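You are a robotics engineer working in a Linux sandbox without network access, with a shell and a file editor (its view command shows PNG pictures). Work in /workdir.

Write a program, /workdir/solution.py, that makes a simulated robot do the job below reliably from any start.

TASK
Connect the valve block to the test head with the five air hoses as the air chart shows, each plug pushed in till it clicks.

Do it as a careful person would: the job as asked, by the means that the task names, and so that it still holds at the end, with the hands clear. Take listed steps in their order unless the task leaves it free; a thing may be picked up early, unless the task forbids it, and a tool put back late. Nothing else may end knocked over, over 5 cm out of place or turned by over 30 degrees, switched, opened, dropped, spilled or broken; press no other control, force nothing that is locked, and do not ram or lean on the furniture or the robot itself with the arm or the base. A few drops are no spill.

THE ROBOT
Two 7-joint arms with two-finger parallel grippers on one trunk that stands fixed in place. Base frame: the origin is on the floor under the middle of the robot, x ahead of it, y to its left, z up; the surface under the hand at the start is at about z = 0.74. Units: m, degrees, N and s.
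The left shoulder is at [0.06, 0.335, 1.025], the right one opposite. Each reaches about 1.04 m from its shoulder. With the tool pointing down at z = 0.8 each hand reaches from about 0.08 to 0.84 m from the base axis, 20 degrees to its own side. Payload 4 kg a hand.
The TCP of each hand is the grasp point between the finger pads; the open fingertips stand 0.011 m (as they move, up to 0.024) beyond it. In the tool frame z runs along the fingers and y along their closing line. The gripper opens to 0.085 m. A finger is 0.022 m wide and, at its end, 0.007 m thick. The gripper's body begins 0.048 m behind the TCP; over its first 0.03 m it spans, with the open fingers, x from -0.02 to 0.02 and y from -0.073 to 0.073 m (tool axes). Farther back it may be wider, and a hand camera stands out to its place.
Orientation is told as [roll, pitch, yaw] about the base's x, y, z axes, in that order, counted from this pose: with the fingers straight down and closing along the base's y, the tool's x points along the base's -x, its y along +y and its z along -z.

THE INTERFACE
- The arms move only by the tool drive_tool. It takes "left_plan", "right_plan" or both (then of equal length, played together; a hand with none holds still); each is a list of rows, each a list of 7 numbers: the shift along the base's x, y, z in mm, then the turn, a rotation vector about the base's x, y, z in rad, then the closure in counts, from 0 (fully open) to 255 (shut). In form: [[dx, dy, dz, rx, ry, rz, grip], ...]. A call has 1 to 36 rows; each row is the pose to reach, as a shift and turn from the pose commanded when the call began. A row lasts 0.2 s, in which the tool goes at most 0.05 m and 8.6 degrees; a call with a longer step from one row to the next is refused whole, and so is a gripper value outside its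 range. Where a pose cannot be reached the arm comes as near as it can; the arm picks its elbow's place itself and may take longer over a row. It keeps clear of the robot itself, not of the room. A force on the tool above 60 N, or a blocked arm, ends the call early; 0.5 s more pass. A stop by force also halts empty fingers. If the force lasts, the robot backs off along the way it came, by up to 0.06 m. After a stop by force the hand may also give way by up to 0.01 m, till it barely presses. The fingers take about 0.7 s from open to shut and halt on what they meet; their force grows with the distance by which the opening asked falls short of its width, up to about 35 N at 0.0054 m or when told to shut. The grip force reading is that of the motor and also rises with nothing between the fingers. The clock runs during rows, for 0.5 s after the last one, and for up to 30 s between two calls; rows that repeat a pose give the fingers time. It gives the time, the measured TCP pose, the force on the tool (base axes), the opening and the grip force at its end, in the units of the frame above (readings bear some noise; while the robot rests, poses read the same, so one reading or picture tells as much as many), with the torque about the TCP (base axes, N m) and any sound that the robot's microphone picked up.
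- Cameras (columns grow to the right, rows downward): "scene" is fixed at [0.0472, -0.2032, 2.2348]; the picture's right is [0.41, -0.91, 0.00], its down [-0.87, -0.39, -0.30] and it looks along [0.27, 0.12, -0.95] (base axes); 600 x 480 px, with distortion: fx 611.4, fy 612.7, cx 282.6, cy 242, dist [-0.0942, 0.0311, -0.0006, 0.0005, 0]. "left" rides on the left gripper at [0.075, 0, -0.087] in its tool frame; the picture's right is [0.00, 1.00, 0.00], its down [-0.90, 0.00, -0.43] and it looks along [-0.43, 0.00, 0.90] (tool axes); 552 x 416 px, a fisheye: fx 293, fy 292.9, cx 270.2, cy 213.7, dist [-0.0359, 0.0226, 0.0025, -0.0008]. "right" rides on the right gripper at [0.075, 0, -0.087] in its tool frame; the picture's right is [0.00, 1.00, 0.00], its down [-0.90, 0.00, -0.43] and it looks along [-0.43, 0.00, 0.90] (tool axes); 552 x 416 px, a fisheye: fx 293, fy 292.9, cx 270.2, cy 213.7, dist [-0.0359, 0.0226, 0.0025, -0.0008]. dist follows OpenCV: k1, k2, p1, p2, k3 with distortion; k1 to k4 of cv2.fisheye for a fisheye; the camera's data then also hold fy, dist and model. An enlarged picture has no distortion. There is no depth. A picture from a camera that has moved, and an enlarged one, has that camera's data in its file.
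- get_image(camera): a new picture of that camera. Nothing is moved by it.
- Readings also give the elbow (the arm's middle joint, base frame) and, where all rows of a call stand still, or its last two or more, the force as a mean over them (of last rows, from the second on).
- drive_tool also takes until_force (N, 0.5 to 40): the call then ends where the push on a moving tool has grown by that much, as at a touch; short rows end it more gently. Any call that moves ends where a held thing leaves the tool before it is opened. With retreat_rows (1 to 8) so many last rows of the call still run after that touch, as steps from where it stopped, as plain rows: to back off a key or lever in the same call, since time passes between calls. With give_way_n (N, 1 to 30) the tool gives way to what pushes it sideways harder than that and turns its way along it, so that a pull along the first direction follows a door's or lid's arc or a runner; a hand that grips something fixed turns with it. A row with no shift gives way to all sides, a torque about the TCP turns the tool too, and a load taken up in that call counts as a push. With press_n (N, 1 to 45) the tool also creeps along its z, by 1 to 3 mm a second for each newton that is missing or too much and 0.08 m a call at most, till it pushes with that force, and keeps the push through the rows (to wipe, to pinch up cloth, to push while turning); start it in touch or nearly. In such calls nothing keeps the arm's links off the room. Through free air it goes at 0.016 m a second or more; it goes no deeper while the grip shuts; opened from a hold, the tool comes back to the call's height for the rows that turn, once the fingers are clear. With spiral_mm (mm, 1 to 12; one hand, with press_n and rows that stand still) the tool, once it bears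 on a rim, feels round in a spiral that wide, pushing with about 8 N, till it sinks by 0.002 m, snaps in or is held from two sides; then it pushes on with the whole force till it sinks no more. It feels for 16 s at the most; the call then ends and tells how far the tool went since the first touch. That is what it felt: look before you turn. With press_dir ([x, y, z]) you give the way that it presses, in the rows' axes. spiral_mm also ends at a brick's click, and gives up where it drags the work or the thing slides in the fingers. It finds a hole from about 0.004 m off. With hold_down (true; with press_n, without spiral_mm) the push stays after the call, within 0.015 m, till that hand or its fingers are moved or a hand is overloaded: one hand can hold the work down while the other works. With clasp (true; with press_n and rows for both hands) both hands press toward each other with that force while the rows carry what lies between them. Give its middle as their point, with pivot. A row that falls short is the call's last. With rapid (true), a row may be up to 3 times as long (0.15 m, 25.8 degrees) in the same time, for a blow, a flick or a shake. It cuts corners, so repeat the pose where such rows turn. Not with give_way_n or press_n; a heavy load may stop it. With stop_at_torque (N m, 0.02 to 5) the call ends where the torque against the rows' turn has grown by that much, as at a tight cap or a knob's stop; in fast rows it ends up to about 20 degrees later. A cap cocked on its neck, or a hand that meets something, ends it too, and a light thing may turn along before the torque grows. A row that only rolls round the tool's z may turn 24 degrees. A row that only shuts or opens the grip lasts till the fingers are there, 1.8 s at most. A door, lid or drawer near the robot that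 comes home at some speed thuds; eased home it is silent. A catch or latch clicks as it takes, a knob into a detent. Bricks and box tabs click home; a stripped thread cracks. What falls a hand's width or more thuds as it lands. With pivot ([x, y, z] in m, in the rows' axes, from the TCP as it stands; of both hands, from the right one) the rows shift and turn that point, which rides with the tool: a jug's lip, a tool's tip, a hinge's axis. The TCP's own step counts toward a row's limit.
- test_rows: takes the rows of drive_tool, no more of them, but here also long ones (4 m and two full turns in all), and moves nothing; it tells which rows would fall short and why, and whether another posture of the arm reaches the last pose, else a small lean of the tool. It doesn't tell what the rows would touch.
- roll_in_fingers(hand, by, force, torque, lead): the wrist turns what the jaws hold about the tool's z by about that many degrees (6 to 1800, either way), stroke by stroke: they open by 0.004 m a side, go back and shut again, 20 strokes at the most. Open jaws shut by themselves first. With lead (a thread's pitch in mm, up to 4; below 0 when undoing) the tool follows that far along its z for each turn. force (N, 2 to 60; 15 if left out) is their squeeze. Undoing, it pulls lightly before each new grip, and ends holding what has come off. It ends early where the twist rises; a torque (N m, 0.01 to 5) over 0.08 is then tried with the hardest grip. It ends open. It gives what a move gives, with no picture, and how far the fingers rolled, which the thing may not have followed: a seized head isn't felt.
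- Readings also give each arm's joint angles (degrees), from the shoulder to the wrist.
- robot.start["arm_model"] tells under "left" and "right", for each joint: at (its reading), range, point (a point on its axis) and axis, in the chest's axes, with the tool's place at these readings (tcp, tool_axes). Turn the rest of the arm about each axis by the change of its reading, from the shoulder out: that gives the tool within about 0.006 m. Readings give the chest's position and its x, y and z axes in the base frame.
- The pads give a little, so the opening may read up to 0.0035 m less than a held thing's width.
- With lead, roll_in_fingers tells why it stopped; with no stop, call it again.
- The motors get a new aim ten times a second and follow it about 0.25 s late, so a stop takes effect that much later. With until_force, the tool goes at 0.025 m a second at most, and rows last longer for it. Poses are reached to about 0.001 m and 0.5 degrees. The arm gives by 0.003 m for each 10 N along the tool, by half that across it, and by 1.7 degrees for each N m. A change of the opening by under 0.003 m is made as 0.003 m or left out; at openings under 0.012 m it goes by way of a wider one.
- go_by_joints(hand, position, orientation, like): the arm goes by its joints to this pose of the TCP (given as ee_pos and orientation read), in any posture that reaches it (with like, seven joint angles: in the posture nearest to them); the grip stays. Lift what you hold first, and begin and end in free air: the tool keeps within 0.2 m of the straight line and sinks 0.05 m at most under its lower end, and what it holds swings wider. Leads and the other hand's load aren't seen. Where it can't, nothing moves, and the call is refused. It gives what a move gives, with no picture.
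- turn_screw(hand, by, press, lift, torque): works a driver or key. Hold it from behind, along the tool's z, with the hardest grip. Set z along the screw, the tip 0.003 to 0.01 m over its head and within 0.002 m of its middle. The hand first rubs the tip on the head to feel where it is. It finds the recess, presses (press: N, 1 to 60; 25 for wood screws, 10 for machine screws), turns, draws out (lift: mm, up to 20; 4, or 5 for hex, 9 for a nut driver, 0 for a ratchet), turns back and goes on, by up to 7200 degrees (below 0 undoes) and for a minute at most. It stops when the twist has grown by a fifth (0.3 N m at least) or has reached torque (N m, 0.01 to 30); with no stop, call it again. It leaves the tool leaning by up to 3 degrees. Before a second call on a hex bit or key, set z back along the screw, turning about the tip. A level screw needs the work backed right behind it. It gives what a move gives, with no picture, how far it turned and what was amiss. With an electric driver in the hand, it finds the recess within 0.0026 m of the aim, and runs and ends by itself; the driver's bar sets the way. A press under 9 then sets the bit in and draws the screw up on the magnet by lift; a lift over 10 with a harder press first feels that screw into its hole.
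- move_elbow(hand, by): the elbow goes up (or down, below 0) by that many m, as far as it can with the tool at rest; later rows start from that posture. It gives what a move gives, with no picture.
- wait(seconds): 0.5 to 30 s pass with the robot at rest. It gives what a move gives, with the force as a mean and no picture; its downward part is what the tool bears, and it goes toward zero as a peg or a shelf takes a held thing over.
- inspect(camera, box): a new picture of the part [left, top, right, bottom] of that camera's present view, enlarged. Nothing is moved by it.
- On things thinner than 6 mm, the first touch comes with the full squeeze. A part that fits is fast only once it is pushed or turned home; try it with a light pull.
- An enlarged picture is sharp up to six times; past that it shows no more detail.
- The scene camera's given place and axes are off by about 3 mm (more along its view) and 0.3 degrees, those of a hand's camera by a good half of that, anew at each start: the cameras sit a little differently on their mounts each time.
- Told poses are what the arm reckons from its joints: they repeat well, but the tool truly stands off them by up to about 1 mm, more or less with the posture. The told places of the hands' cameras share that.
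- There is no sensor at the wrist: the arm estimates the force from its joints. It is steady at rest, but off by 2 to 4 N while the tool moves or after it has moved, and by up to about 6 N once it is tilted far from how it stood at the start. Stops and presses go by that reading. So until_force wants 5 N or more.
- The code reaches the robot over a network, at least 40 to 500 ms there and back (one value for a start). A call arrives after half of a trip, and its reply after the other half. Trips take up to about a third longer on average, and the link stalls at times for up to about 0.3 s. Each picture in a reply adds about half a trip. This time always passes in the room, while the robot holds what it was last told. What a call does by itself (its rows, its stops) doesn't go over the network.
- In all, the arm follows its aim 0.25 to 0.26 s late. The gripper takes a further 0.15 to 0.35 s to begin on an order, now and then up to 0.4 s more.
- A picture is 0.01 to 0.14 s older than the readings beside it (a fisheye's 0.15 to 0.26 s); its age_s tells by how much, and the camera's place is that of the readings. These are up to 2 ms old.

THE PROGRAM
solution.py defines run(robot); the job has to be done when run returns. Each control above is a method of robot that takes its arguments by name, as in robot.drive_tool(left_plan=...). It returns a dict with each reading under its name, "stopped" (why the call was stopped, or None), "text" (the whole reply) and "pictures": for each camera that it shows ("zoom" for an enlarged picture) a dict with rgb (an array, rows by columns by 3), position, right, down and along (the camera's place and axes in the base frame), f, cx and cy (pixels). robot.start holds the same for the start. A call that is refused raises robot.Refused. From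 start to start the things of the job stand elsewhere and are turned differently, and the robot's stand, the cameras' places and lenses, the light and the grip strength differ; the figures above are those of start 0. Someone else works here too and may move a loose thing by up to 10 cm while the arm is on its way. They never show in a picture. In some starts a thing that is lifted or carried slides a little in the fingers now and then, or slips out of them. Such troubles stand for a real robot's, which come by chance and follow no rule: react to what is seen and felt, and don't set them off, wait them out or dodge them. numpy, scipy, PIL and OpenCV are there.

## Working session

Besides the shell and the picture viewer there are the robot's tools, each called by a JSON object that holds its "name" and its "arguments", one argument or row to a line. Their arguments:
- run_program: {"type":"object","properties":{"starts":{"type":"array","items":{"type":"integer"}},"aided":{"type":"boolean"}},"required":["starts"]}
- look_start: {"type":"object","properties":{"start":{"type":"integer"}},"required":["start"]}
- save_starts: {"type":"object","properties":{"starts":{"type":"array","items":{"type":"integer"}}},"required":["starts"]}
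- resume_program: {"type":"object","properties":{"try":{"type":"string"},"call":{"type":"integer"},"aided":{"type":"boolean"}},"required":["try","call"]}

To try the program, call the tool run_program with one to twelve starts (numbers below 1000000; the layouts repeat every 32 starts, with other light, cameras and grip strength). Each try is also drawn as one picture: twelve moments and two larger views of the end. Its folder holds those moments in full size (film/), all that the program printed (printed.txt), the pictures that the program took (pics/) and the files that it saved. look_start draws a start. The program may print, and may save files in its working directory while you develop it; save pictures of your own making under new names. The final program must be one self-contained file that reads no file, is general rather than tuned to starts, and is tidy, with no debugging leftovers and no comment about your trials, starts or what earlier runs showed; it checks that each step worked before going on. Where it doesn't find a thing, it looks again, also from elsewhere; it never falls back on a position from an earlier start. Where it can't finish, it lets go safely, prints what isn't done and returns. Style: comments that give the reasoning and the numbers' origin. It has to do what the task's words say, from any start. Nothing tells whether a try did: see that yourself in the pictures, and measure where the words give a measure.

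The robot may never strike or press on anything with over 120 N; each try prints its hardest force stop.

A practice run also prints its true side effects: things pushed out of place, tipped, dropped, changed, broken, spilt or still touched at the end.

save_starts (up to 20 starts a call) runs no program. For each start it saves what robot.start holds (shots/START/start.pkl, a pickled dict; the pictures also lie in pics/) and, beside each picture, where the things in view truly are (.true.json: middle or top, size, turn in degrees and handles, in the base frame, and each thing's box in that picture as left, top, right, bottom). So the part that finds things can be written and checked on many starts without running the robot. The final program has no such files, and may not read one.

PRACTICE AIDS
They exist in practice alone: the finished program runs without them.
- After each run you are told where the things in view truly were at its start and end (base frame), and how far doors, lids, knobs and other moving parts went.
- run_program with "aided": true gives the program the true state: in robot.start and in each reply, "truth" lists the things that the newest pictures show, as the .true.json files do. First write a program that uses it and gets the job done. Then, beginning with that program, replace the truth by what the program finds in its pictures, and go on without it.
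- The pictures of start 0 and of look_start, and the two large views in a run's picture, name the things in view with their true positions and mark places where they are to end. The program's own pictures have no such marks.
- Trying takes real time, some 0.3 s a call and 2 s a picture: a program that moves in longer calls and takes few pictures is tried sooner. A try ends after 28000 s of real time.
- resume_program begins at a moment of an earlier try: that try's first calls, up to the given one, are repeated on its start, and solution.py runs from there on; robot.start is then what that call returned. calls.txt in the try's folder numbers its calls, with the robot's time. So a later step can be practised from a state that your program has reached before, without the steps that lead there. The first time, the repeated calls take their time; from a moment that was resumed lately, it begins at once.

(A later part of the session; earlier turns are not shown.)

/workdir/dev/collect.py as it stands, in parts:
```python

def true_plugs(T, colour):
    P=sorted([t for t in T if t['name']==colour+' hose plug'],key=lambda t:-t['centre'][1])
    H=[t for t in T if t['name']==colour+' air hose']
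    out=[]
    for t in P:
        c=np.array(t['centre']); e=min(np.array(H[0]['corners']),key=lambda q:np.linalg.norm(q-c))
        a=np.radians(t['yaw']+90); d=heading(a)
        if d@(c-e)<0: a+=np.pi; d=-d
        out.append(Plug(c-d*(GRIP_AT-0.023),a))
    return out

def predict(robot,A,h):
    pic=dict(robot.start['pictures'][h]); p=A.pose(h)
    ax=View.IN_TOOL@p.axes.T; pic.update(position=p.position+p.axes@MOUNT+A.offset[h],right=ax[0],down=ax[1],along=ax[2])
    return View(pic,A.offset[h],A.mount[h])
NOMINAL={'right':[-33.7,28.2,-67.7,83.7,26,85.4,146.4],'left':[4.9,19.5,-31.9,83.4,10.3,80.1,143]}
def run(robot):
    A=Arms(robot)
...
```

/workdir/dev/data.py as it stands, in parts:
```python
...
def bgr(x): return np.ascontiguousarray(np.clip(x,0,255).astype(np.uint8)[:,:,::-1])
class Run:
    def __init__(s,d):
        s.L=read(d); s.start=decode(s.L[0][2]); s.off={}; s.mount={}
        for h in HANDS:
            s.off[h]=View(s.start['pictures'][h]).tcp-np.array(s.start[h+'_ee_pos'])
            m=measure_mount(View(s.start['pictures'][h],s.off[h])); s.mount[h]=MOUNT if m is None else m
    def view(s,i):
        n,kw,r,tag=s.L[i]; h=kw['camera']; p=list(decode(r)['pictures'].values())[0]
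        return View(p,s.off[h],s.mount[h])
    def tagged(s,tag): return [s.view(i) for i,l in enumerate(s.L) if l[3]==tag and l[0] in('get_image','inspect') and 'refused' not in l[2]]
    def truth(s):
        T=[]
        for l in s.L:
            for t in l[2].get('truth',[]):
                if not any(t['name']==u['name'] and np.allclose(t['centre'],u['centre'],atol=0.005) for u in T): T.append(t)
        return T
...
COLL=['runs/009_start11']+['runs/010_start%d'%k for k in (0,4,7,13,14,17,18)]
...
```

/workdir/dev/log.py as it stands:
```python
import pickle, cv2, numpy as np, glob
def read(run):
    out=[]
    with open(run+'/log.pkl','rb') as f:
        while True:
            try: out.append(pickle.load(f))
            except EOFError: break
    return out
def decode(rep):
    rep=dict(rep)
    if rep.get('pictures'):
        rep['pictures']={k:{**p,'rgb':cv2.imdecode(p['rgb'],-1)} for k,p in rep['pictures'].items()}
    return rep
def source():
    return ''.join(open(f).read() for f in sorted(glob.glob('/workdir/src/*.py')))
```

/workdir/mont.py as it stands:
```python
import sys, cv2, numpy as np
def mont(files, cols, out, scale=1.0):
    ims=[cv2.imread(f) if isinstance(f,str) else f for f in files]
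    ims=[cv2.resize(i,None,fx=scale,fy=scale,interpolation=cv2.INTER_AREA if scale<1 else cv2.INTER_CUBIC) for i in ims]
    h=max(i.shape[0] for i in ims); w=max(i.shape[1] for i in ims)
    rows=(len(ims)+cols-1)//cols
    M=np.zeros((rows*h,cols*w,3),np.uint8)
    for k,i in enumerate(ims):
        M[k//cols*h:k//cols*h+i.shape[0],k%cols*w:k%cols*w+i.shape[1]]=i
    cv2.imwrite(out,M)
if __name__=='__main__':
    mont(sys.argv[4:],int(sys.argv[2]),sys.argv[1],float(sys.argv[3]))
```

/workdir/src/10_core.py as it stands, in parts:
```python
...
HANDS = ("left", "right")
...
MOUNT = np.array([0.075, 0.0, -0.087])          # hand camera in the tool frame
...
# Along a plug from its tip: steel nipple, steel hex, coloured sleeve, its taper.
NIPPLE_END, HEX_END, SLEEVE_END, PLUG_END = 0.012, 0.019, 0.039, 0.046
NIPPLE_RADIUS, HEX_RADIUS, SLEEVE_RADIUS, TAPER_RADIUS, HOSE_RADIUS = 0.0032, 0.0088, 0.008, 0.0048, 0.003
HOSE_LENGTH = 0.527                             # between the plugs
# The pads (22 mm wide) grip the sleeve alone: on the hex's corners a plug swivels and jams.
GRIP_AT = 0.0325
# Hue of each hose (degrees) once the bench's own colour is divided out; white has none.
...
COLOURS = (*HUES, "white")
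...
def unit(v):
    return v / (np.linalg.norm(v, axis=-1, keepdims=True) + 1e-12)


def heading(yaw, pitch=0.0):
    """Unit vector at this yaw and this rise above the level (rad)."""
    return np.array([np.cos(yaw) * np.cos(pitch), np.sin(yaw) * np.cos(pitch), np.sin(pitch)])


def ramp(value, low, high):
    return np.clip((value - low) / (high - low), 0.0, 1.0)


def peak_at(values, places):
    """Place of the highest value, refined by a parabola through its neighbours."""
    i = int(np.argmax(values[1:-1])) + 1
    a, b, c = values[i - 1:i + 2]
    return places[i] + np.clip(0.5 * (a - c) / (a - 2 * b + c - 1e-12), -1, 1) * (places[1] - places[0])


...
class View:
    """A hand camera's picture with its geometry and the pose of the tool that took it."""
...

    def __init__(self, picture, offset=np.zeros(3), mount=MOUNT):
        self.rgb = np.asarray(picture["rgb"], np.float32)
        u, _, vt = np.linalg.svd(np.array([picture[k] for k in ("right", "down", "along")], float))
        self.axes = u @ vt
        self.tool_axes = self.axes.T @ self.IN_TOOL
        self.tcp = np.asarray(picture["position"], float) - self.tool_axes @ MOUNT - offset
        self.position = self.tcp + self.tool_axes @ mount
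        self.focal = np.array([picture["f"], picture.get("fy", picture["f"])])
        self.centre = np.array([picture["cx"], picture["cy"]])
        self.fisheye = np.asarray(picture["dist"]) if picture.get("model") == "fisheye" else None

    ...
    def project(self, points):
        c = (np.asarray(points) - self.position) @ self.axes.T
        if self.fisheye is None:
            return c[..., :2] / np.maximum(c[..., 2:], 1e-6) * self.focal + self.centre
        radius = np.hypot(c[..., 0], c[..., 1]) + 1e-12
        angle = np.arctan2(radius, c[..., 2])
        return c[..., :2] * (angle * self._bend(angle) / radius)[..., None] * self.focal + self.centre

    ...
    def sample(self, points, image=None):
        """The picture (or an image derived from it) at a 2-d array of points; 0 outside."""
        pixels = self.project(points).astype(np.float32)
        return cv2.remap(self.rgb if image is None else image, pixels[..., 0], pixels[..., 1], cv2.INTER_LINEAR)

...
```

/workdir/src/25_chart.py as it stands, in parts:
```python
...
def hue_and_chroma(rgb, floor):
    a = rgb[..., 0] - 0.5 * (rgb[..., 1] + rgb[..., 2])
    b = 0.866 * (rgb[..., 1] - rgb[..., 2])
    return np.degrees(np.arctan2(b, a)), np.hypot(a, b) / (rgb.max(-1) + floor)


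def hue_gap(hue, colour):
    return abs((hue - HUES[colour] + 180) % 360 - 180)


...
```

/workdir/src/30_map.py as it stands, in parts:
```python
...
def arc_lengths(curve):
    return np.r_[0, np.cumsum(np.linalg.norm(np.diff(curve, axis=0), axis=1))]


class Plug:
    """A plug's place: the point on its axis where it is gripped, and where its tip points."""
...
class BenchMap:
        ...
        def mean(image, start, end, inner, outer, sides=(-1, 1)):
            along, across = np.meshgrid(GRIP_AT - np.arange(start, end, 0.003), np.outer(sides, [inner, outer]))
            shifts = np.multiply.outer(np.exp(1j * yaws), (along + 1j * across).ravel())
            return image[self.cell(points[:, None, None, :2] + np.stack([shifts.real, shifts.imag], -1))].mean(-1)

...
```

View /workdir/view/a.png

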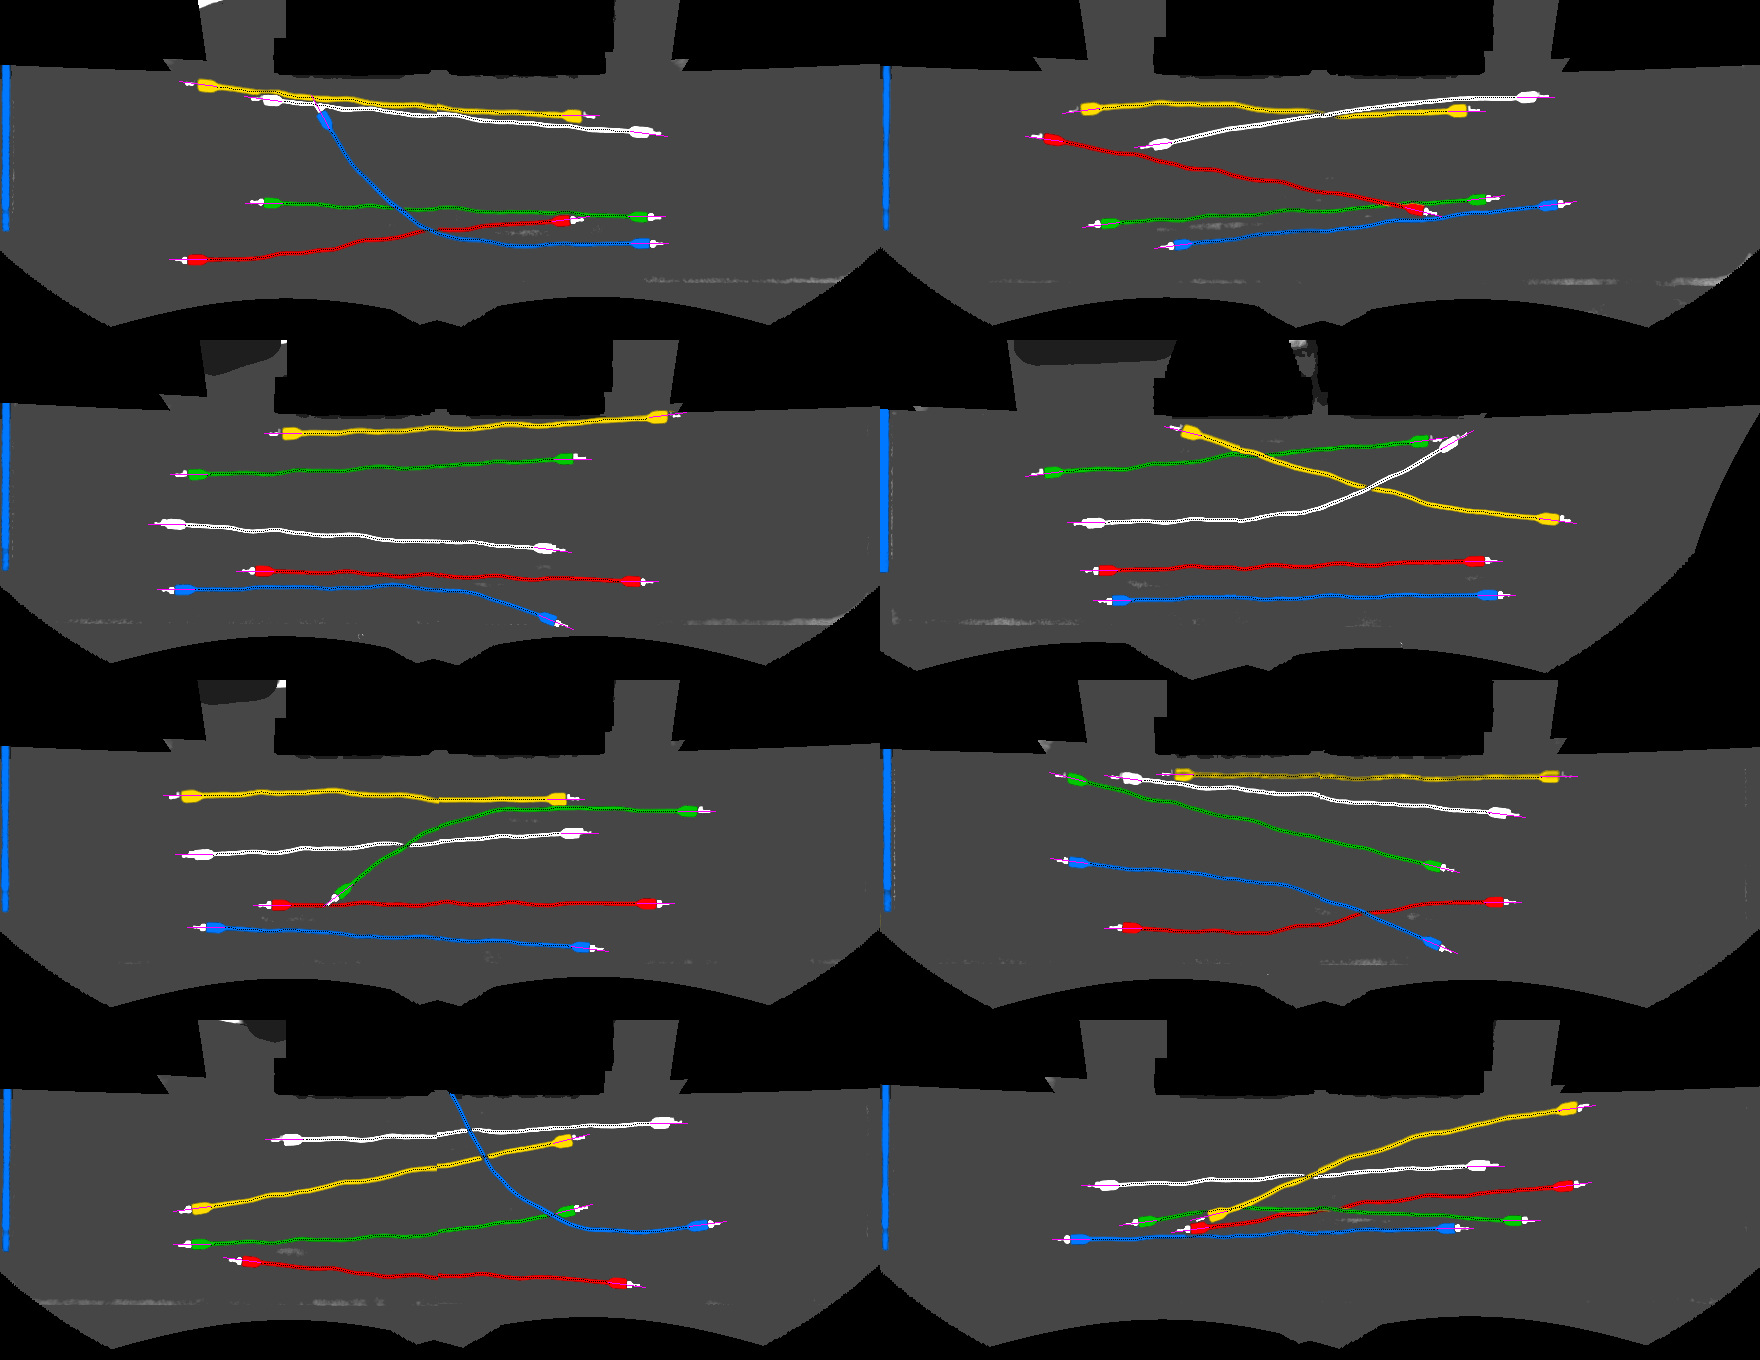

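```bash
cd /workdir; cat > src/35_plug.py <<'EOF'


# ======================================================================== a plug from close by

def paint(view, colour):
    """How strongly each pixel has this colour. It mixes linearly, so its edges lie true."""
    rgb = cv2.GaussianBlur(view.rgb, (0, 0), 1.5) / view.balance
    hue, chroma = hue_and_chroma(rgb, 0.0001)
    strength = chroma * rgb.max(-1)
    if colour == "white":
        return (rgb.min(-1) - strength).astype(np.float32)
    return (strength * ramp(hue_gap(hue, colour), 45, 20)).astype(np.float32)


def plug_points(pose, shape):
    """Points given as (from the tip, leftward, up) on a plug with pose (x, y, z, yaw, pitch)."""
    yaw, pitch = pose[3:]
    axes = np.array([-heading(yaw, pitch), heading(yaw + np.pi / 2), heading(yaw, pitch + np.pi / 2)])
    return pose[:3] + (shape - [GRIP_AT, 0, 0]) @ axes


def sleeve_outline(view, pose):
    """Points of the sleeve (plug frame) on its outline in this picture, and the outward normals."""
    turn = np.linspace(0, 2 * np.pi, 40, endpoint=False)
    shape = np.vstack([np.column_stack([np.full(40, s), r * np.cos(turn), r * np.sin(turn)]) for s, r in
                       ((HEX_END, SLEEVE_RADIUS), (SLEEVE_END, SLEEVE_RADIUS), (PLUG_END, TAPER_RADIUS))])
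    pixels = view.project(plug_points(pose, shape))
    ring = cv2.convexHull(pixels.astype(np.float32), returnPoints=False).ravel()
    ring = np.r_[ring, ring[0]]
    run = arc_lengths(pixels[ring])
    at = (np.arange(72) + 0.5) / 72 * run[-1]
    points = np.column_stack([np.interp(at, run, shape[ring, k]) for k in range(3)])
    normals = unit(np.diff(pixels[ring], axis=0))[np.searchsorted(run, at) - 1] @ [[0, -1], [1, 0]]
    normals *= np.sign(np.sum(normals * (view.project(plug_points(pose, points)) - pixels.mean(0))))
    # Where the hose leaves the sleeve the colour goes on.
    keep = (points[:, 0] < SLEEVE_END + 0.001) | (abs(points[:, 1]) > HOSE_RADIUS + 0.0012)
    return points[keep], normals[keep]


def fit_plug(views, colour, guess, spread, search):
    """Fits the sleeve's outline to enlarged pictures; the score is the share that lies on edges.

    spread tells how far (x, y, z, yaw, pitch) may be off the guess; search lists rough offsets to try.
    """
    images = [paint(view, colour) for view in views]
    start = np.r_[guess.point, guess.yaw, guess.pitch]
    scales = [view.focal[0] / np.linalg.norm(guess.point - view.position) for view in views]

    def across(k, pose, outline, steps):
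        pixels = views[k].project(plug_points(pose, outline[0]))
        lines = (pixels[:, None] + scales[k] * steps[:, None] * outline[1][:, None]).astype(np.float32)
        return pixels, cv2.remap(images[k], lines[..., 0], lines[..., 1], cv2.INTER_LINEAR, None, cv2.BORDER_REPLICATE)

    outline = sleeve_outline(views[-1], start)
    steps = np.array([-0.003, -0.0015, 0.0015, 0.003])
    pose = max((start + offset for offset in search),
               key=lambda p: (across(-1, p, outline, steps)[1] @ [1, 1, -1, -1]).sum())
    for reach in (0.003, 0.002, 0.001, 0.001):
        steps, edges, total = np.arange(-reach, reach, 0.0001), [], 0
        for k, view in enumerate(views):
            outline = sleeve_outline(view, pose)
            pixels, profiles = across(k, pose, outline, steps)
            fall = -ndimage.gaussian_filter1d(profiles, 2, order=1, mode="nearest")
            # A true edge loses a good part of the sleeve's colour within half a millimetre.
            level = np.median(across(k, pose, outline, np.array([-0.003]))[1])
            found = fall.max(1) > max(0.02 * level, 0.6)
            offsets = np.array([peak_at(line, steps) for line in fall[found]]).reshape(-1, 1)
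            edges.append((outline[0][found], outline[1][found], pixels[found] + scales[k] * offsets * outline[1][found]))
            total += len(found)

        def misses(p):
            return np.concatenate([np.sum((view.project(plug_points(p, points)) - pixels) * normals, 1) / scale
                                   for view, scale, (points, normals, pixels) in zip(views, scales, edges)])

        # Edge errors of 0.15 mm are usual, but neighbouring points share theirs.
        pose = optimize.least_squares(lambda p: np.r_[misses(p) / 0.0003, (p - start) / spread], pose,
                                      loss="soft_l1", x_scale=spread).x
    return Plug(pose[:3], *pose[3:], score=np.sum(abs(misses(pose)) < 0.0004) / total)


def grid(*ranges):
    return np.stack(np.meshgrid(*ranges, indexing="ij"), -1).reshape(-1, len(ranges))


def fit_lying_plug(views, colour, guess):
    """A plug on the bench, or on a hose there, up to 12 mm and 15 degrees off the guess."""
    shifts = np.arange(-0.012, 0.0121, 0.002)
    return fit_plug(views, colour, guess, np.array([0.01, 0.01, 0.003, 0.3, 0.06]),
                    grid(shifts, shifts, [0.0], np.radians([-15, -7.5, 0, 7.5, 15]), [0.0]))
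EOF
python3 - <<'EOF'
s=open('/workdir/src/10_core.py').read()
s=s.replace("def __init__(self, picture, offset=np.zeros(3), mount=MOUNT):\n        self.rgb = np.asarray(picture[\"rgb\"], np.float32)\n","def __init__(self, picture, offset=np.zeros(3), mount=MOUNT, balance=np.ones(3)):\n        self.rgb = np.asarray(picture[\"rgb\"], np.float32)\n        self.balance = balance                          # the grey bench's tint in this camera\n")
open('/workdir/src/10_core.py','w').write(s)
s=open('/workdir/dev/data.py').read()
s=s.replace("        return View(p,s.off[h],s.mount[h])","        return View(p,s.off[h],s.mount[h],s.bal[h])").replace("s.off={};","s.off={}; s.bal={};").replace("            m=measure_mount","            b=np.median(s.start['pictures'][h]['rgb'][60:200,150:400],(0,1)); s.bal[h]=b/b.mean()\n            m=measure_mount")
s+='''
def true_plugs(T, colour):
    P=sorted([t for t in T if t['name']==colour+' hose plug'],key=lambda t:-t['centre'][1])
    H=[t for t in T if t['name']==colour+' air hose']
    out=[]
    for t in P:
        c=np.array(t['centre']); e=min(np.array(H[0]['corners']),key=lambda q:np.linalg.norm(q-c))
        a=np.radians(t['yaw']+90); d=heading(a)
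        if d@(c-e)<0: a+=np.pi; d=-d
        out.append(Plug(c-d*(GRIP_AT-0.023),a)); out[-1].raw=t
    return out
def draw(v,p,crop=None):
    im=bgr(v.rgb); pose=np.r_[p.point,p.yaw,p.pitch]; pts,n=sleeve_outline(v,pose)
    for q in v.project(plug_points(pose,pts)): cv2.circle(im,tuple(np.rint(q).astype(int)),1,(255,0,255),-1)
    cv2.circle(im,tuple(np.rint(v.project(p.at(0))).astype(int)),2,(0,255,255),-1)
    return im
'''
open('/workdir/dev/data.py','w').write(s)
EOF
cat > t8.py <<'EOF'
exec(open('dev/data.py').read())
import time
rng=np.random.default_rng(0); ims=[]; E={1:[],2:[]}
np.set_printoptions(precision=2)
for d in COLL:
    R=Run(d); T=R.truth()
    for c in COLOURS:
        for h,t in zip(HANDS,true_plugs(T,c)):
            V=R.tagged(f'plug {c} {h} 0')+R.tagged(f'plug {c} {h} 1')
            g=Plug([*(t.point[:2]+rng.uniform(-.006,.006,2)),0.748],t.yaw+rng.uniform(-.15,.15)); t0=time.time()
            a=fit_lying_plug(V[:1],c,g); b=fit_lying_plug(V,c,a)
            for k,p in ((1,a),(2,b)):
                e=(p.point-t.point)*1000; e=np.array([e@t.axis,e@heading(t.yaw+np.pi/2),e[2],np.degrees(p.yaw-t.yaw),np.degrees(p.pitch),p.score]); E[k].append(e)
            if abs(e[:3]).max()>1.5 or abs(e[3])>2 or e[5]<0.7 or abs(e[4])>3:
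                print(d[-7:],c,h,E[1][-1],e,t.raw.get('tilt'),'%.2fs'%(time.time()-t0)); ims+=[draw(v,b)[100:500,126:426] for v in V]
for k in E:
    X=np.array(E[k]).reshape(-1,5,2,6)
    for i,c in enumerate(COLOURS): print(k,c,X[:,i].mean((0,1)),X[:,i].std((0,1)))
mont(ims[:18],6,'view/a.png',1.0)
EOF
python3 t8.py
```

```text
start11 red left [-0.55 -0.34 -6.16  0.21  1.68  0.95] [-0.14 -0.34 -1.48  0.26  3.41  0.92] 90 0.26s
start11 red right [-1.86  0.72 -8.55 -0.29 -0.38  0.97] [-1.29  0.72 -1.75 -0.21  3.38  0.84] 90 0.25s
start11 yellow left [-0.86  0.07 -6.04 -0.08  1.82  0.95] [-0.42  0.16 -1.71 -0.08  6.1   0.91] 90 0.24s
start11 yellow right [ -1.95   0.41 -10.42  -0.3   -1.69   0.98] [-1.12  0.5  -3.79 -0.27 -8.87  0.77] 90 0.24s
start11 green right [-1.47  0.84 -9.96 -0.8  -1.95  1.  ] [-0.51  0.91 -1.53 -0.72 -3.95  0.75] 90 0.23s
start11 blue left [ 0.27 -0.26 -4.57  0.97 -1.5   0.92] [ 0.4  -0.12 -5.73  1.32 -4.51  0.88] 94 0.23s
start11 blue right [ -1.36   0.72 -10.07  -0.76  -2.43   0.98] [-0.32  0.63 -1.57 -0.99 -4.52  0.68] 90 0.24s
start11 white left [  2.97  -0.28   7.59 -12.9  -11.07   0.35] [  2.23  -0.2    6.12 -12.62  -2.23   0.29] 91 0.26s
start11 white right [ 4.31  0.55  0.81  0.42 -3.73  0.49] [ 4.42  0.53  0.91  0.35 -2.68  0.51] 90 0.26s
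_start0 red left [-1.18  0.27 -8.05  0.26  0.7   0.97] [-0.44  0.35 -0.78  0.42  3.78  0.8 ] 90 0.23s
_start0 red right [-0.08 -0.36 -5.2   0.29  0.4   0.97] [ 0.35  0.1  -0.97  2.62  4.33  0.39] 88 0.23s
_start0 yellow left [ 0.05 -0.14 -4.99 -0.71  2.82  0.97] [ 0.49 -0.17 -3.52 -0.68 -0.77  0.94] 90 0.23s
_start0 yellow right [ -0.25  -0.89 -11.53  -0.38  -1.73   0.97] [ 0.39 -0.58 -2.53  0.06  6.1   0.79] 90 0.23s
_start0 green left [-0.34 -0.1  -8.99 -0.44  0.4   0.98] [ 0.61 -0.38 -1.34  0.04 -2.48  0.63] 90 0.23s
_start0 green right [ 0.02 -0.41 -8.88 -0.42 -1.91  0.97] [ 0.92 -0.16 -1.11 -0.7  -4.53  0.74] 90 0.24s
_start0 blue left [-0.9   0.39 -9.12 -0.   -0.04  0.98] [ 0.1   0.23 -1.6   0.5  -3.41  0.72] 90 0.24s
_start0 blue right [-0.72 -1.48 -8.34 -0.15 -0.87  0.97] [ 0.26 -1.05 -1.03 -0.44 -4.25  0.5 ] 90 0.25s
_start0 white left [  4.53   0.75  -2.81 -14.29  -9.9    0.31] [ 5.06  0.56 -0.08 -6.07 -2.47  0.47] 92 0.29s
_start0 white right [ 4.9  -0.54  0.71  4.24 -6.54  0.56] [ 4.76 -0.53  0.39  4.25 -8.37  0.53] 92 0.29s
_start4 red left [-1.99  0.17 -4.55 -0.03  0.49  0.98] [-1.77 -0.02 -1.7  -0.05  4.69  0.8 ] 90 0.26s
_start4 red right [-1.09 -0.45 -5.55 -0.44  2.05  0.97] [-0.67 -0.32 -2.48 -0.57  0.97  0.8 ] 90 0.24s
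_start4 yellow left [ -2.22   1.   -10.75  -0.77  -0.53   1.  ] [ -0.79   0.87  -3.79  -0.97 -10.15   0.62] 90 0.24s
_start4 yellow right [  1.91  -0.52 -12.53  -0.55  -0.65   0.95] [  1.77  -0.53 -13.83  -0.55  -3.96   0.92] 90 0.24s
_start4 green right [ -1.86  -0.94 -11.76  -1.17  -3.47   0.98] [-0.65 -0.92 -3.79 -1.26 -9.03  0.75] 90 0.28s
_start4 white left [-2.14  0.19 -1.    0.04  3.82  0.71] [ 3.3  -0.06  1.34  0.79 -2.97  0.42] 90 0.30s
_start4 white right [-0.85 -0.51 -0.93  0.28 -2.55  0.8 ] [ 4.65 -0.33  0.46  0.29 -3.29  0.5 ] 90 0.30s
_start7 red left [-1.22 -1.52 -6.23 -0.53  1.29  0.95] [-0.69 -1.33 -1.67  0.1   3.03  0.83] 90 0.25s
_start7 yellow left [-0.18 -0.91 -2.88  1.53 -2.74  0.8 ] [ 0.33 -0.72 -4.73  1.46 -3.05  0.76] 88 0.25s
_start7 yellow right [-0.8  -0.24 -4.16  0.16  2.56  0.95] [-0.54 -0.36 -1.42 -0.05  5.33  0.89] 90 0.23s
_start7 green left [-1.9  -1.1  -6.56 -0.06 -0.14  0.95] [-1.05 -0.84 -0.29  0.3  -3.05  0.71] 90 0.25s
_start7 green right [ -0.81  -0.72 -12.81  -1.01  -4.71   1.  ] [ 1.02 -0.75 -6.27 -0.23 -7.3   0.62] 90 0.27s
_start7 blue left [-1.3  -0.55 -6.72 -0.07  0.69  0.95] [-0.67 -0.34 -1.04  0.31  3.52  0.8 ] 90 0.27s
_start7 blue right [-0.91 -0.19 -4.84 -0.19  1.23  0.94] [-0.56 -0.21 -1.01 -0.12  5.49  0.88] 90 0.28s
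_start7 white left [-1.82 -0.76 -0.83 -0.58 -2.61  0.72] [ 3.74 -0.72  1.56 -0.76 -2.59  0.5 ] 90 0.31s
_start7 white right [-1.17 -0.68 -2.06 -0.66 12.57  0.85] [-1.25 -0.65 -1.09 -0.53 15.65  0.8 ] 89 0.34s
start13 red right [-1.15  1.61 -5.6  -0.19  1.8   0.95] [-0.7   1.56 -1.97 -0.45  1.47  0.8 ] 90 0.26s
start13 yellow left [-1.23  0.1  -4.23 -0.45  2.88  0.95] [-0.86  0.17 -0.81 -0.47  6.06  0.9 ] 90 0.27s
start13 yellow right [ -2.22   0.72 -11.47  -0.43  -4.17   0.98] [-0.83  0.67 -3.74 -0.14 -7.63  0.78] 90 0.33s
start13 green left [-1.16  0.57 -5.16 -0.47  1.69  0.97] [-0.81  0.47 -1.29 -0.46  5.7   0.92] 90 0.31s
start13 green right [-1.25  1.06 -8.49 -0.4  -0.49  0.94] [-0.56  0.84 -1.72 -0.77  1.63  0.67] 90 0.35s
start13 blue right [-1.09  1.26 -5.54 -0.36  0.47  0.97] [-0.55  1.18 -0.44 -0.47  5.39  0.88] 90 0.31s
start13 white left [-0.94  0.2  -1.32  0.02 -2.65  0.89] [ 3.97  0.18 -0.05  0.43 -7.6   0.5 ] 90 0.32s
start13 white right [  4.4    1.48 -15.54  13.5   -9.01   0.29] [  8.46   1.52  -4.23   4.94 -15.96   0.31] 90 0.32s
start14 yellow left [ -1.54  -0.5  -13.46   0.85  -4.89   1.  ] [ 0.07 -0.26 -4.83  0.53 -7.31  0.51] 90 0.25s
start14 yellow right [-0.68  0.4  -9.37 -0.72 -3.29  0.98] [ 0.1   0.46 -2.91 -0.58 -0.86  0.86] 90 0.26s
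start14 green left [-1.09 -1.61 -6.18 -0.31  1.09  0.95] [-0.42 -1.29 -2.39 -0.14 -1.04  0.67] 90 0.27s
start14 green right [-1.64  1.19 -6.18 -0.13  0.72  0.91] [-0.89  1.02 -0.1  -0.34 -3.01  0.84] 90 0.28s
start14 blue left [-0.3  -0.21 -6.02  0.39  0.36  0.95] [ 0.1  -0.11 -1.12  0.5   3.34  0.89] 90 0.27s
start14 blue right [-0.55  0.58 -2.92  0.08 -0.67  0.95] [-0.26  0.48  0.86 -0.05  3.2   0.82] 88 0.28s
start14 white left [ -0.91  -0.33 -15.42   0.89  -2.76   0.86] [  2.54  -0.46 -11.64   0.24   3.54   0.43] 90 0.35s
start14 white right [ 4.08  0.85  0.65  0.01 -5.26  0.54] [ 4.32  0.48 -2.42  2.95 -4.8   0.43] 90 0.35s
start17 red left [-1.7   0.63 -7.47  0.65  0.87  0.97] [-0.76  1.12 -0.86  1.65 -1.94  0.45] 90 0.31s
start17 red right [-1.4   0.69 -4.74  0.14  1.7   0.94] [-1.02  0.51 -1.04 -0.12  5.63  0.84] 90 0.31s
start17 yellow left [-1.06  1.09 -6.14 -0.25  2.2   0.95] [-0.49  0.74 -0.23 -0.6   1.81  0.51] 90 0.29s
start17 yellow right [-1.19  0.38 -4.82  0.22  1.79  0.92] [-0.72  0.34 -0.63  0.04  5.23  0.88] 90 0.30s
start17 green left [-1.68  1.83 -8.31 -0.05 -0.78  0.98] [-0.29  1.29 -1.48  0.28 -4.26  0.33] 90 0.26s
start17 green right [-0.32  0.48 -7.38 -1.09  2.41  0.92] [ 0.59  0.39 -1.67 -2.17 -8.81  0.68] 90 0.27s
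start17 blue left [  3.66   1.21 -16.34  -0.7    0.08   0.97] [  3.6    1.31 -17.82  -0.62  -0.44   0.91] 90 0.27s
start17 blue right [-1.14  0.42 -4.88 -0.23  0.69  0.95] [-0.79  0.41 -1.05 -0.49  4.65  0.82] 90 0.29s
start17 white left [ 5.4   0.52 -0.08 -0.44 -4.34  0.55] [ 5.36  0.37 -0.14 -1.02 -4.86  0.47] 90 0.31s
start17 white right [-0.97  0.84 -0.04  0.34 -0.97  0.92] [ 4.07  0.84  2.02  0.93 -7.04  0.53] 90 0.35s
start18 red left [ -1.34   1.15 -13.89  -0.6   -1.7    0.95] [ 3.59  0.9  -7.33 -1.61  0.73  0.57] 90 0.32s
start18 red right [ -0.07   0.6  -10.75  -0.38  -2.43   0.98] [ 0.8   0.66 -1.94 -0.56 -0.2   0.67] 90 0.33s
start18 yellow left [-1.55  1.21 -3.04 -4.29 -2.65  0.97] [-1.1   0.93  0.4  -4.75  2.61  0.67] 86 0.28s
start18 yellow right [-0.24  1.73 -7.15 -2.47  2.05  0.97] [ 0.54  1.54 -3.55 -2.32 -4.45  0.85] 92 0.25s
start18 green left [ -1.34   0.47 -11.63   0.44  -1.69   1.  ] [-0.23  0.48 -1.95  0.18 -0.95  0.69] 90 0.26s
start18 green right [ -0.16   1.08 -11.59  -2.25  -2.33   0.97] [ 0.64  1.28 -2.72 -2.2  -1.28  0.7 ] 91 0.25s
start18 blue left [ -1.27   0.02 -10.79   0.43  -2.77   1.  ] [-0.52 -0.05 -2.05  0.64 -0.43  0.68] 90 0.27s
start18 blue right [ -0.11   0.82 -10.18  -1.38  -3.28   0.98] [ 0.8   0.86 -1.63 -1.15 -1.88  0.79] 90 0.26s
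start18 white left [  4.81   0.08  -7.2    2.41 -10.28   0.48] [ 5.57 -0.14  0.44  0.28 -5.87  0.43] 90 0.29s
start18 white right [  5.13   0.97  -6.04   6.09 -12.25   0.48] [  8.5    1.12  -2.57   1.1  -13.83   0.38] 90 0.29s
1 red [-1.07  0.21 -6.84 -0.14  0.77  0.96] [0.56 0.79 2.41 0.36 1.25 0.01]
1 yellow [-0.88  0.24 -7.69 -0.54 -0.39  0.96] [1.   0.75 3.5  1.26 2.61 0.05]
1 green [-1.1   0.15 -8.64 -0.58 -0.65  0.97] [0.59 0.92 2.29 0.59 1.86 0.03]
1 blue [-0.62  0.19 -7.43 -0.13 -0.36  0.96] [1.22 0.69 3.21 0.54 1.43 0.02]
1 white [ 1.98  0.21 -2.72 -0.04 -4.22  0.61] [2.92 0.66 5.73 6.2  6.01 0.2 ]
2 red [-0.26  0.23 -1.69 -0.01  2.31  0.75] [1.16 0.75 1.57 0.95 1.92 0.15]
2 yellow [-0.2   0.24 -3.22 -0.59 -0.86  0.79] [0.75 0.62 3.15 1.31 5.62 0.14]
2 green [-0.18  0.15 -1.9  -0.55 -2.72  0.71] [0.68 0.8  1.41 0.74 3.73 0.13]
2 blue [-0.05  0.21 -2.41 -0.07  0.56  0.8 ] [1.07 0.6  4.18 0.63 3.42 0.1 ]
2 white [ 4.36  0.16 -0.56 -0.28 -4.09  0.47] [2.21 0.64 3.62 3.96 6.8  0.11]
```

```bash
cd /workdir; cat > t9.py <<'EOF'
exec(open('dev/data.py').read())
ims=[]
for d,c,h in ((COLL[2],'red','left'),(COLL[2],'white','right'),(COLL[4],'white','right'),(COLL[5],'white','right')):
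    R=Run(d); T=R.truth(); t=dict(zip(HANDS,true_plugs(T,c)))[h]
    V=R.tagged(f'plug {c} {h} 0')+R.tagged(f'plug {c} {h} 1')
    for v in V:
        q=v.project(t.at(0.025)).astype(int); ims.append(draw(v,t)[q[1]-170:q[1]+170,q[0]-80:q[0]+80])
mont(ims,8,'view/a.png',1.55)
EOF
python3 t9.py
```

```text
(no output)
```

View /workdir/view/a.png

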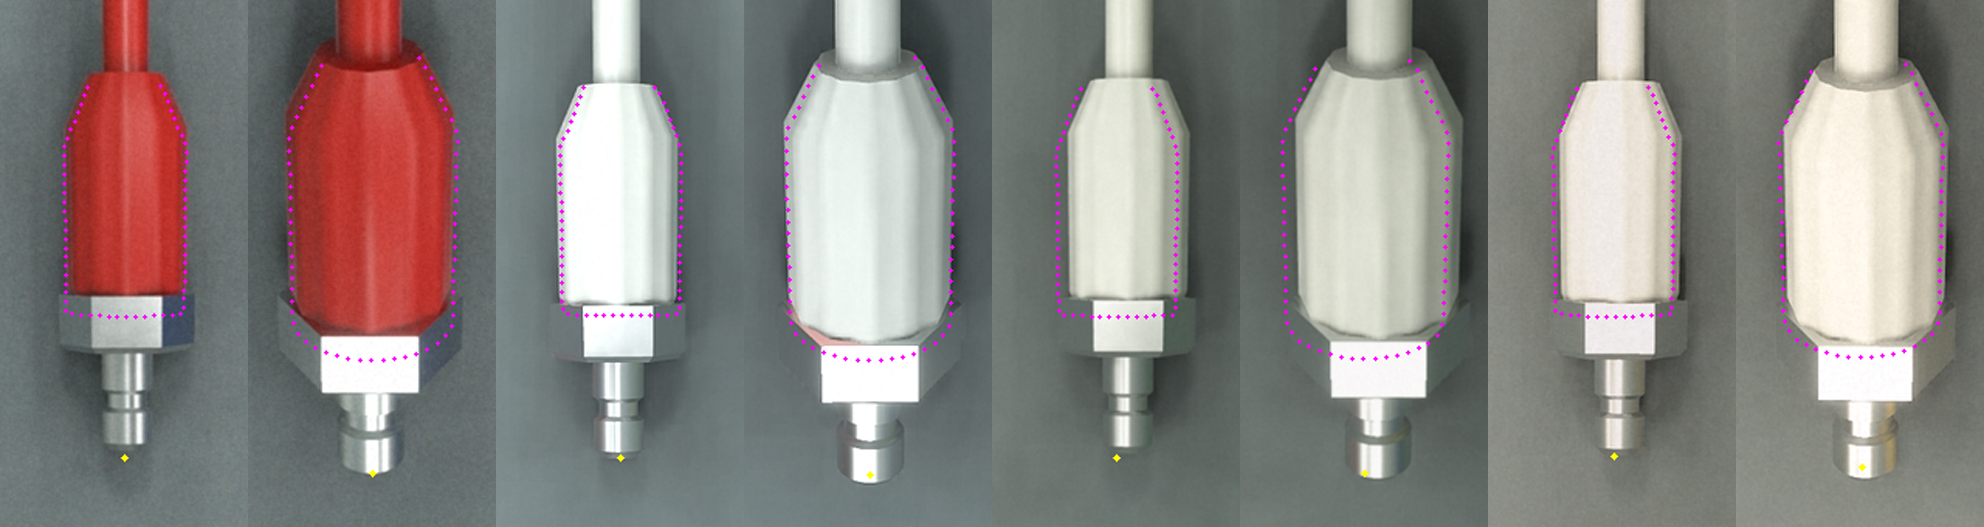

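```bash
cd /workdir; cat > t9.py <<'EOF'
exec(open('dev/data.py').read())
# mean rectified picture of flat-lying coloured plugs, aligned by a fit with z and pitch fixed
acc=[];accw=[]
s,y=np.meshgrid(np.arange(-0.005,0.056,0.0001),np.arange(-0.012,0.012,0.0001),indexing='ij')
off=[]
for d in COLL:
    R=Run(d); T=R.truth()
    for c in COLOURS[:4]:
        for h,t in zip(HANDS,true_plugs(T,c)):
            if t.raw['tilt']!=90 or t.point[2]>0.7485: continue
            v=R.tagged(f'plug {c} {h} 0')[0]
            if abs(unit(t.point-v.position)@t.axis)>0.1: continue
            p=fit_plug([v],c,t,np.array([.01,.01,1e-5,.3,1e-4]),[np.zeros(5)]); off.append((p.point-t.point)@t.axis)
            pts=plug_points(np.r_[p.point,p.yaw,0],np.stack([s,y,0*s],-1))
            m=v.sample(pts,paint(v,c)); acc.append(m/np.median(m[280:400,90:150])); g=v.sample(pts).mean(-1); accw.append(g/np.median(g[:,:10]))
m=np.mean(acc,0); g=np.mean(accw,0); print(len(acc),np.mean(off),np.std(off))
S=s[:,0]*1000;Y=y[0]*1000
for k in (18,19,20,21,22,25,30,35,37,38,39,40,41,42,43,44,45,46,47,48,52):
    r=m[np.argmin(abs(S-k))]; d=np.gradient(r); print(k,'%.2f %.2f'%((Y[d.argmin()]-Y[d.argmax()])/2,r.max()),end=' | ')
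print(); d=np.gradient(m[:,100:140].mean(1)); print('front',S[d.argmax()]); d=np.gradient(m[:,[80,160]].mean(1)); print('rear',S[d.argmin()])
d=np.gradient(g[:,105:135].mean(1)); print('grey edges',[(round(S[i],1),round(d[i],3)) for i in range(1,len(d)-1) if abs(d[i])>0.02 and abs(d[i])>=abs(d[i-1]) and abs(d[i])>abs(d[i+1])])
cv2.imwrite('view/a.png',cv2.resize(np.vstack([m.T*200,g.T*120]).clip(0,255).astype(np.uint8),None,fx=1.5,fy=1.5))
EOF
python3 t9.py
```

```text
54 -0.0014170964201390241 0.000542178997350296
18 4.80 0.06 | 19 7.15 0.70 | 20 7.65 0.97 | 21 7.70 1.00 | 22 7.80 1.01 | 25 7.80 1.02 | 30 7.80 1.03 | 35 7.80 1.03 | 37 7.85 1.02 | 38 7.85 1.02 | 39 7.70 1.01 | 40 7.20 1.01 | 41 6.70 1.00 | 42 6.20 1.00 | 43 5.70 0.99 | 44 5.20 0.99 | 45 4.75 0.91 | 46 2.80 0.83 | 47 2.80 0.96 | 48 2.80 1.01 | 52 2.80 1.01 | 
front 18.70000000000006
rear 45.100000000000136
grey edges [(np.float64(-1.5), np.float32(0.038)), (np.float64(-0.6), np.float32(0.173)), (np.float64(3.6), np.float32(-0.124)), (np.float64(4.2), np.float32(0.107)), (np.float64(6.0), np.float32(-0.116)), (np.float64(6.5), np.float32(0.136)), (np.float64(11.3), np.float32(-0.152)), (np.float64(12.0), np.float32(0.186)), (np.float64(18.5), np.float32(-0.273)), (np.float64(19.0), np.float32(0.053)), (np.float64(45.2), np.float32(-0.041))]
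```

View /workdir/view/a.png

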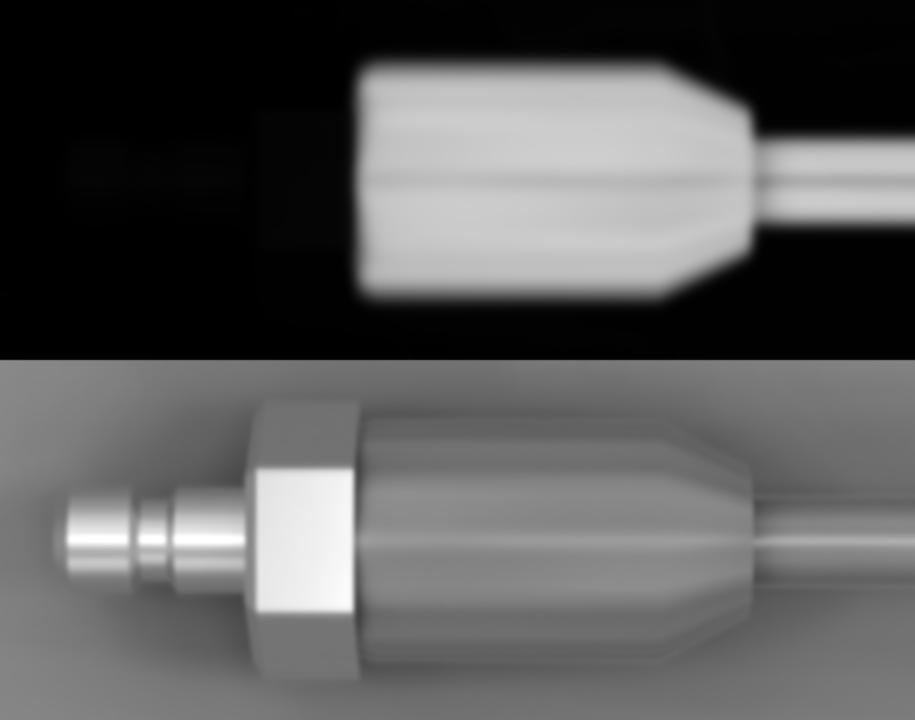

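```bash
cd /workdir; python3 - <<'EOF'
s=open('src/10_core.py').read()
s=s.replace("NIPPLE_END, HEX_END, SLEEVE_END, PLUG_END = 0.012, 0.019, 0.039, 0.046","NIPPLE_END, HEX_END, SLEEVE_END, PLUG_END = 0.0128, 0.020, 0.040, 0.0464")
s=s.replace("NIPPLE_RADIUS, HEX_RADIUS, SLEEVE_RADIUS, TAPER_RADIUS, HOSE_RADIUS = 0.0032, 0.0088, 0.008, 0.0048, 0.003","SLEEVE_RADIUS, TAPER_RADIUS, HOSE_RADIUS = 0.0078, 0.0047, 0.003")
s=s.replace("GRIP_AT = 0.0325","GRIP_AT = 0.0335")
open('src/10_core.py','w').write(s)
s=open('src/35_plug.py').read()
s=s.replace("""        return (rgb.min(-1) - strength).astype(np.float32)
""","""        # The root lifts the white sleeve's dim sides above their shadow.
        return (10 * np.sqrt(np.maximum(rgb.min(-1) - strength, 0))).astype(np.float32)
""")
s=s.replace("def sleeve_outline(view, pose):","def sleeve_outline(view, pose, colour):")
s=s.replace("""((HEX_END, SLEEVE_RADIUS), (SLEEVE_END, SLEEVE_RADIUS), (PLUG_END, TAPER_RADIUS))])""","""((HEX_END, 0.007), (HEX_END + 0.001, SLEEVE_RADIUS), (SLEEVE_END, SLEEVE_RADIUS),
                        (PLUG_END, TAPER_RADIUS))])""")
s=s.replace("""    # Where the hose leaves the sleeve the colour goes on.
    keep = (points[:, 0] < SLEEVE_END + 0.001) | (abs(points[:, 1]) > HOSE_RADIUS + 0.0012)
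""","""    # The colour goes on where the hose leaves the sleeve, and white goes on in the steel hex.
    keep = (points[:, 0] < SLEEVE_END + 0.001) | (abs(points[:, 1]) > HOSE_RADIUS + 0.0003)
    if colour == "white":
        keep &= points[:, 0] > HEX_END + 0.002
""")
s=s.replace("np.arange(72) + 0.5) / 72","np.arange(100) + 0.5) / 100")
s=s.replace("sleeve_outline(views[-1], start)","sleeve_outline(views[-1], start, colour)").replace("sleeve_outline(view, pose)\n","sleeve_outline(view, pose, colour)\n")
s=s.replace("""            offsets = np.array([peak_at(line, steps) for line in fall[found]]).reshape(-1, 1)
""","""            # The sleeve's facets make edges too: take the outermost of the strong ones.
            strong = (fall > 0.5 * fall.max(1, keepdims=True)) & (fall == ndimage.maximum_filter1d(fall, 5))
            last = np.where(strong, steps, -1).max(1, keepdims=True)
            offsets = np.array([peak_at(line, steps) for line in (fall * (steps > last - 0.00025))[found]]).reshape(-1, 1)
""")
s=s.replace("np.array([0.01, 0.01, 0.003, 0.3, 0.06])","np.array([0.01, 0.01, 0.0003, 0.3, 0.01])")
open('src/35_plug.py','w').write(s)
s=open('dev/data.py').read()
s=s.replace("sleeve_outline(v,pose)","sleeve_outline(v,pose,'red')")
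open('dev/data.py','w').write(s)
EOF
cat > t8.py <<'EOF'
exec(open('dev/data.py').read())
rng=np.random.default_rng(0); ims=[]; E=[]
np.set_printoptions(precision=2)
for d in COLL:
    R=Run(d); T=R.truth()
    for c in COLOURS:
        for h,t in zip(HANDS,true_plugs(T,c)):
            v=R.tagged(f'plug {c} {h} 0')[0]
            g=Plug([*(t.point[:2]+rng.uniform(-.006,.006,2)),0.748],t.yaw+rng.uniform(-.15,.15))
            p=fit_lying_plug([v],c,g)
            e=(p.point-t.point)*1000; e=np.array([e@t.axis,e@heading(t.yaw+np.pi/2),e[2],np.degrees(p.yaw-t.yaw),np.degrees(p.pitch),p.score]); E.append(e)
            if abs(e[:2]).max()>1.8 or abs(e[3])>2.5 or e[5]<0.7:
                print(d[-7:],c,h,e,t.raw.get('tilt')); ims+=[draw(v,p)[100:500,126:426]]
X=np.array(E).reshape(-1,5,2,6)
for i,c in enumerate(COLOURS): print(c,X[:,i].mean((0,1)),X[:,i].std((0,1)))
if ims: mont(ims[:18],6,'view/a.png',1.0)
EOF
python3 t8.py
```

```text
start11 white right [-0.16  0.46  0.08  0.62  0.06  0.27] 90
_start0 white left [ 0.63  1.26 -0.86 -5.4   0.07  0.41] 92
_start0 white right [ 0.94 -0.96 -0.22  4.87  0.05  0.76] 92
_start4 white left [-1.22  0.4  -0.    0.23 -0.    0.21] 90
_start4 white right [ 0.18 -0.7   0.09  1.05  0.05  0.49] 90
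_start7 white left [-0.9  -0.55  0.06 -0.69  0.01  0.42] 90
start13 white left [-0.18  0.38  0.07 -0.12  0.    0.56] 90
start13 white right [-0.65  1.25 -0.    0.25 -0.01  0.5 ] 90
start14 white left [ 8.19  6.99  0.   -8.18 -0.    0.36] 90
start14 white right [-0.32  0.67  0.09  0.82  0.07  0.46] 90
start17 green left [-0.82  1.81 -0.98 -0.09  0.44  0.99] 90
start17 white left [ 0.99  0.69  0.05 -0.44  0.03  0.53] 90
start18 yellow left [-0.53  1.19  1.19 -4.27 -0.6   0.99] 86
start18 white left [ 0.13 -0.06  0.    0.01 -0.    0.1 ] 90
start18 white right [0.95 1.08 0.   0.3  0.   0.13] 90
red [-0.27  0.21 -0.91 -0.09  0.89  0.96] [0.59 0.78 1.29 0.36 0.51 0.02]
yellow [-0.26  0.24 -0.79 -0.46  0.72  0.95] [0.61 0.73 1.59 1.23 0.77 0.03]
green [-0.25  0.16 -1.66 -0.5   0.45  0.98] [0.57 0.9  1.23 0.57 0.36 0.02]
blue [-0.03  0.18 -0.79 -0.05  0.38  0.96] [0.54 0.67 0.86 0.49 0.29 0.02]
white [ 0.42  0.73  0.03 -0.42  0.02  0.49] [2.13 1.75 0.4  2.75 0.04 0.25]
```

```bash
cd /workdir; cat >> t8.py <<'EOF'
ims=[]
for d,h in ((COLL[5],'left'),(COLL[1],'left'),(COLL[2],'left'),(COLL[7],'left')):
    R=Run(d); t=dict(zip(HANDS,true_plugs(R.truth(),'white')))[h]; v=R.tagged(f'plug white {h} 0')[0]
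    p=fit_lying_plug([v],'white',t); im=draw(v,p); m=paint(v,'white'); m=cv2.cvtColor(np.clip((m-80)*3,0,255).astype(np.uint8),cv2.COLOR_GRAY2BGR)
    ims+=[im[130:430,176:376],m[130:430,176:376]]
mont(ims,8,'view/a.png',1.2)
EOF
python3 t8.py >/dev/null
```

```text
(no output)
```

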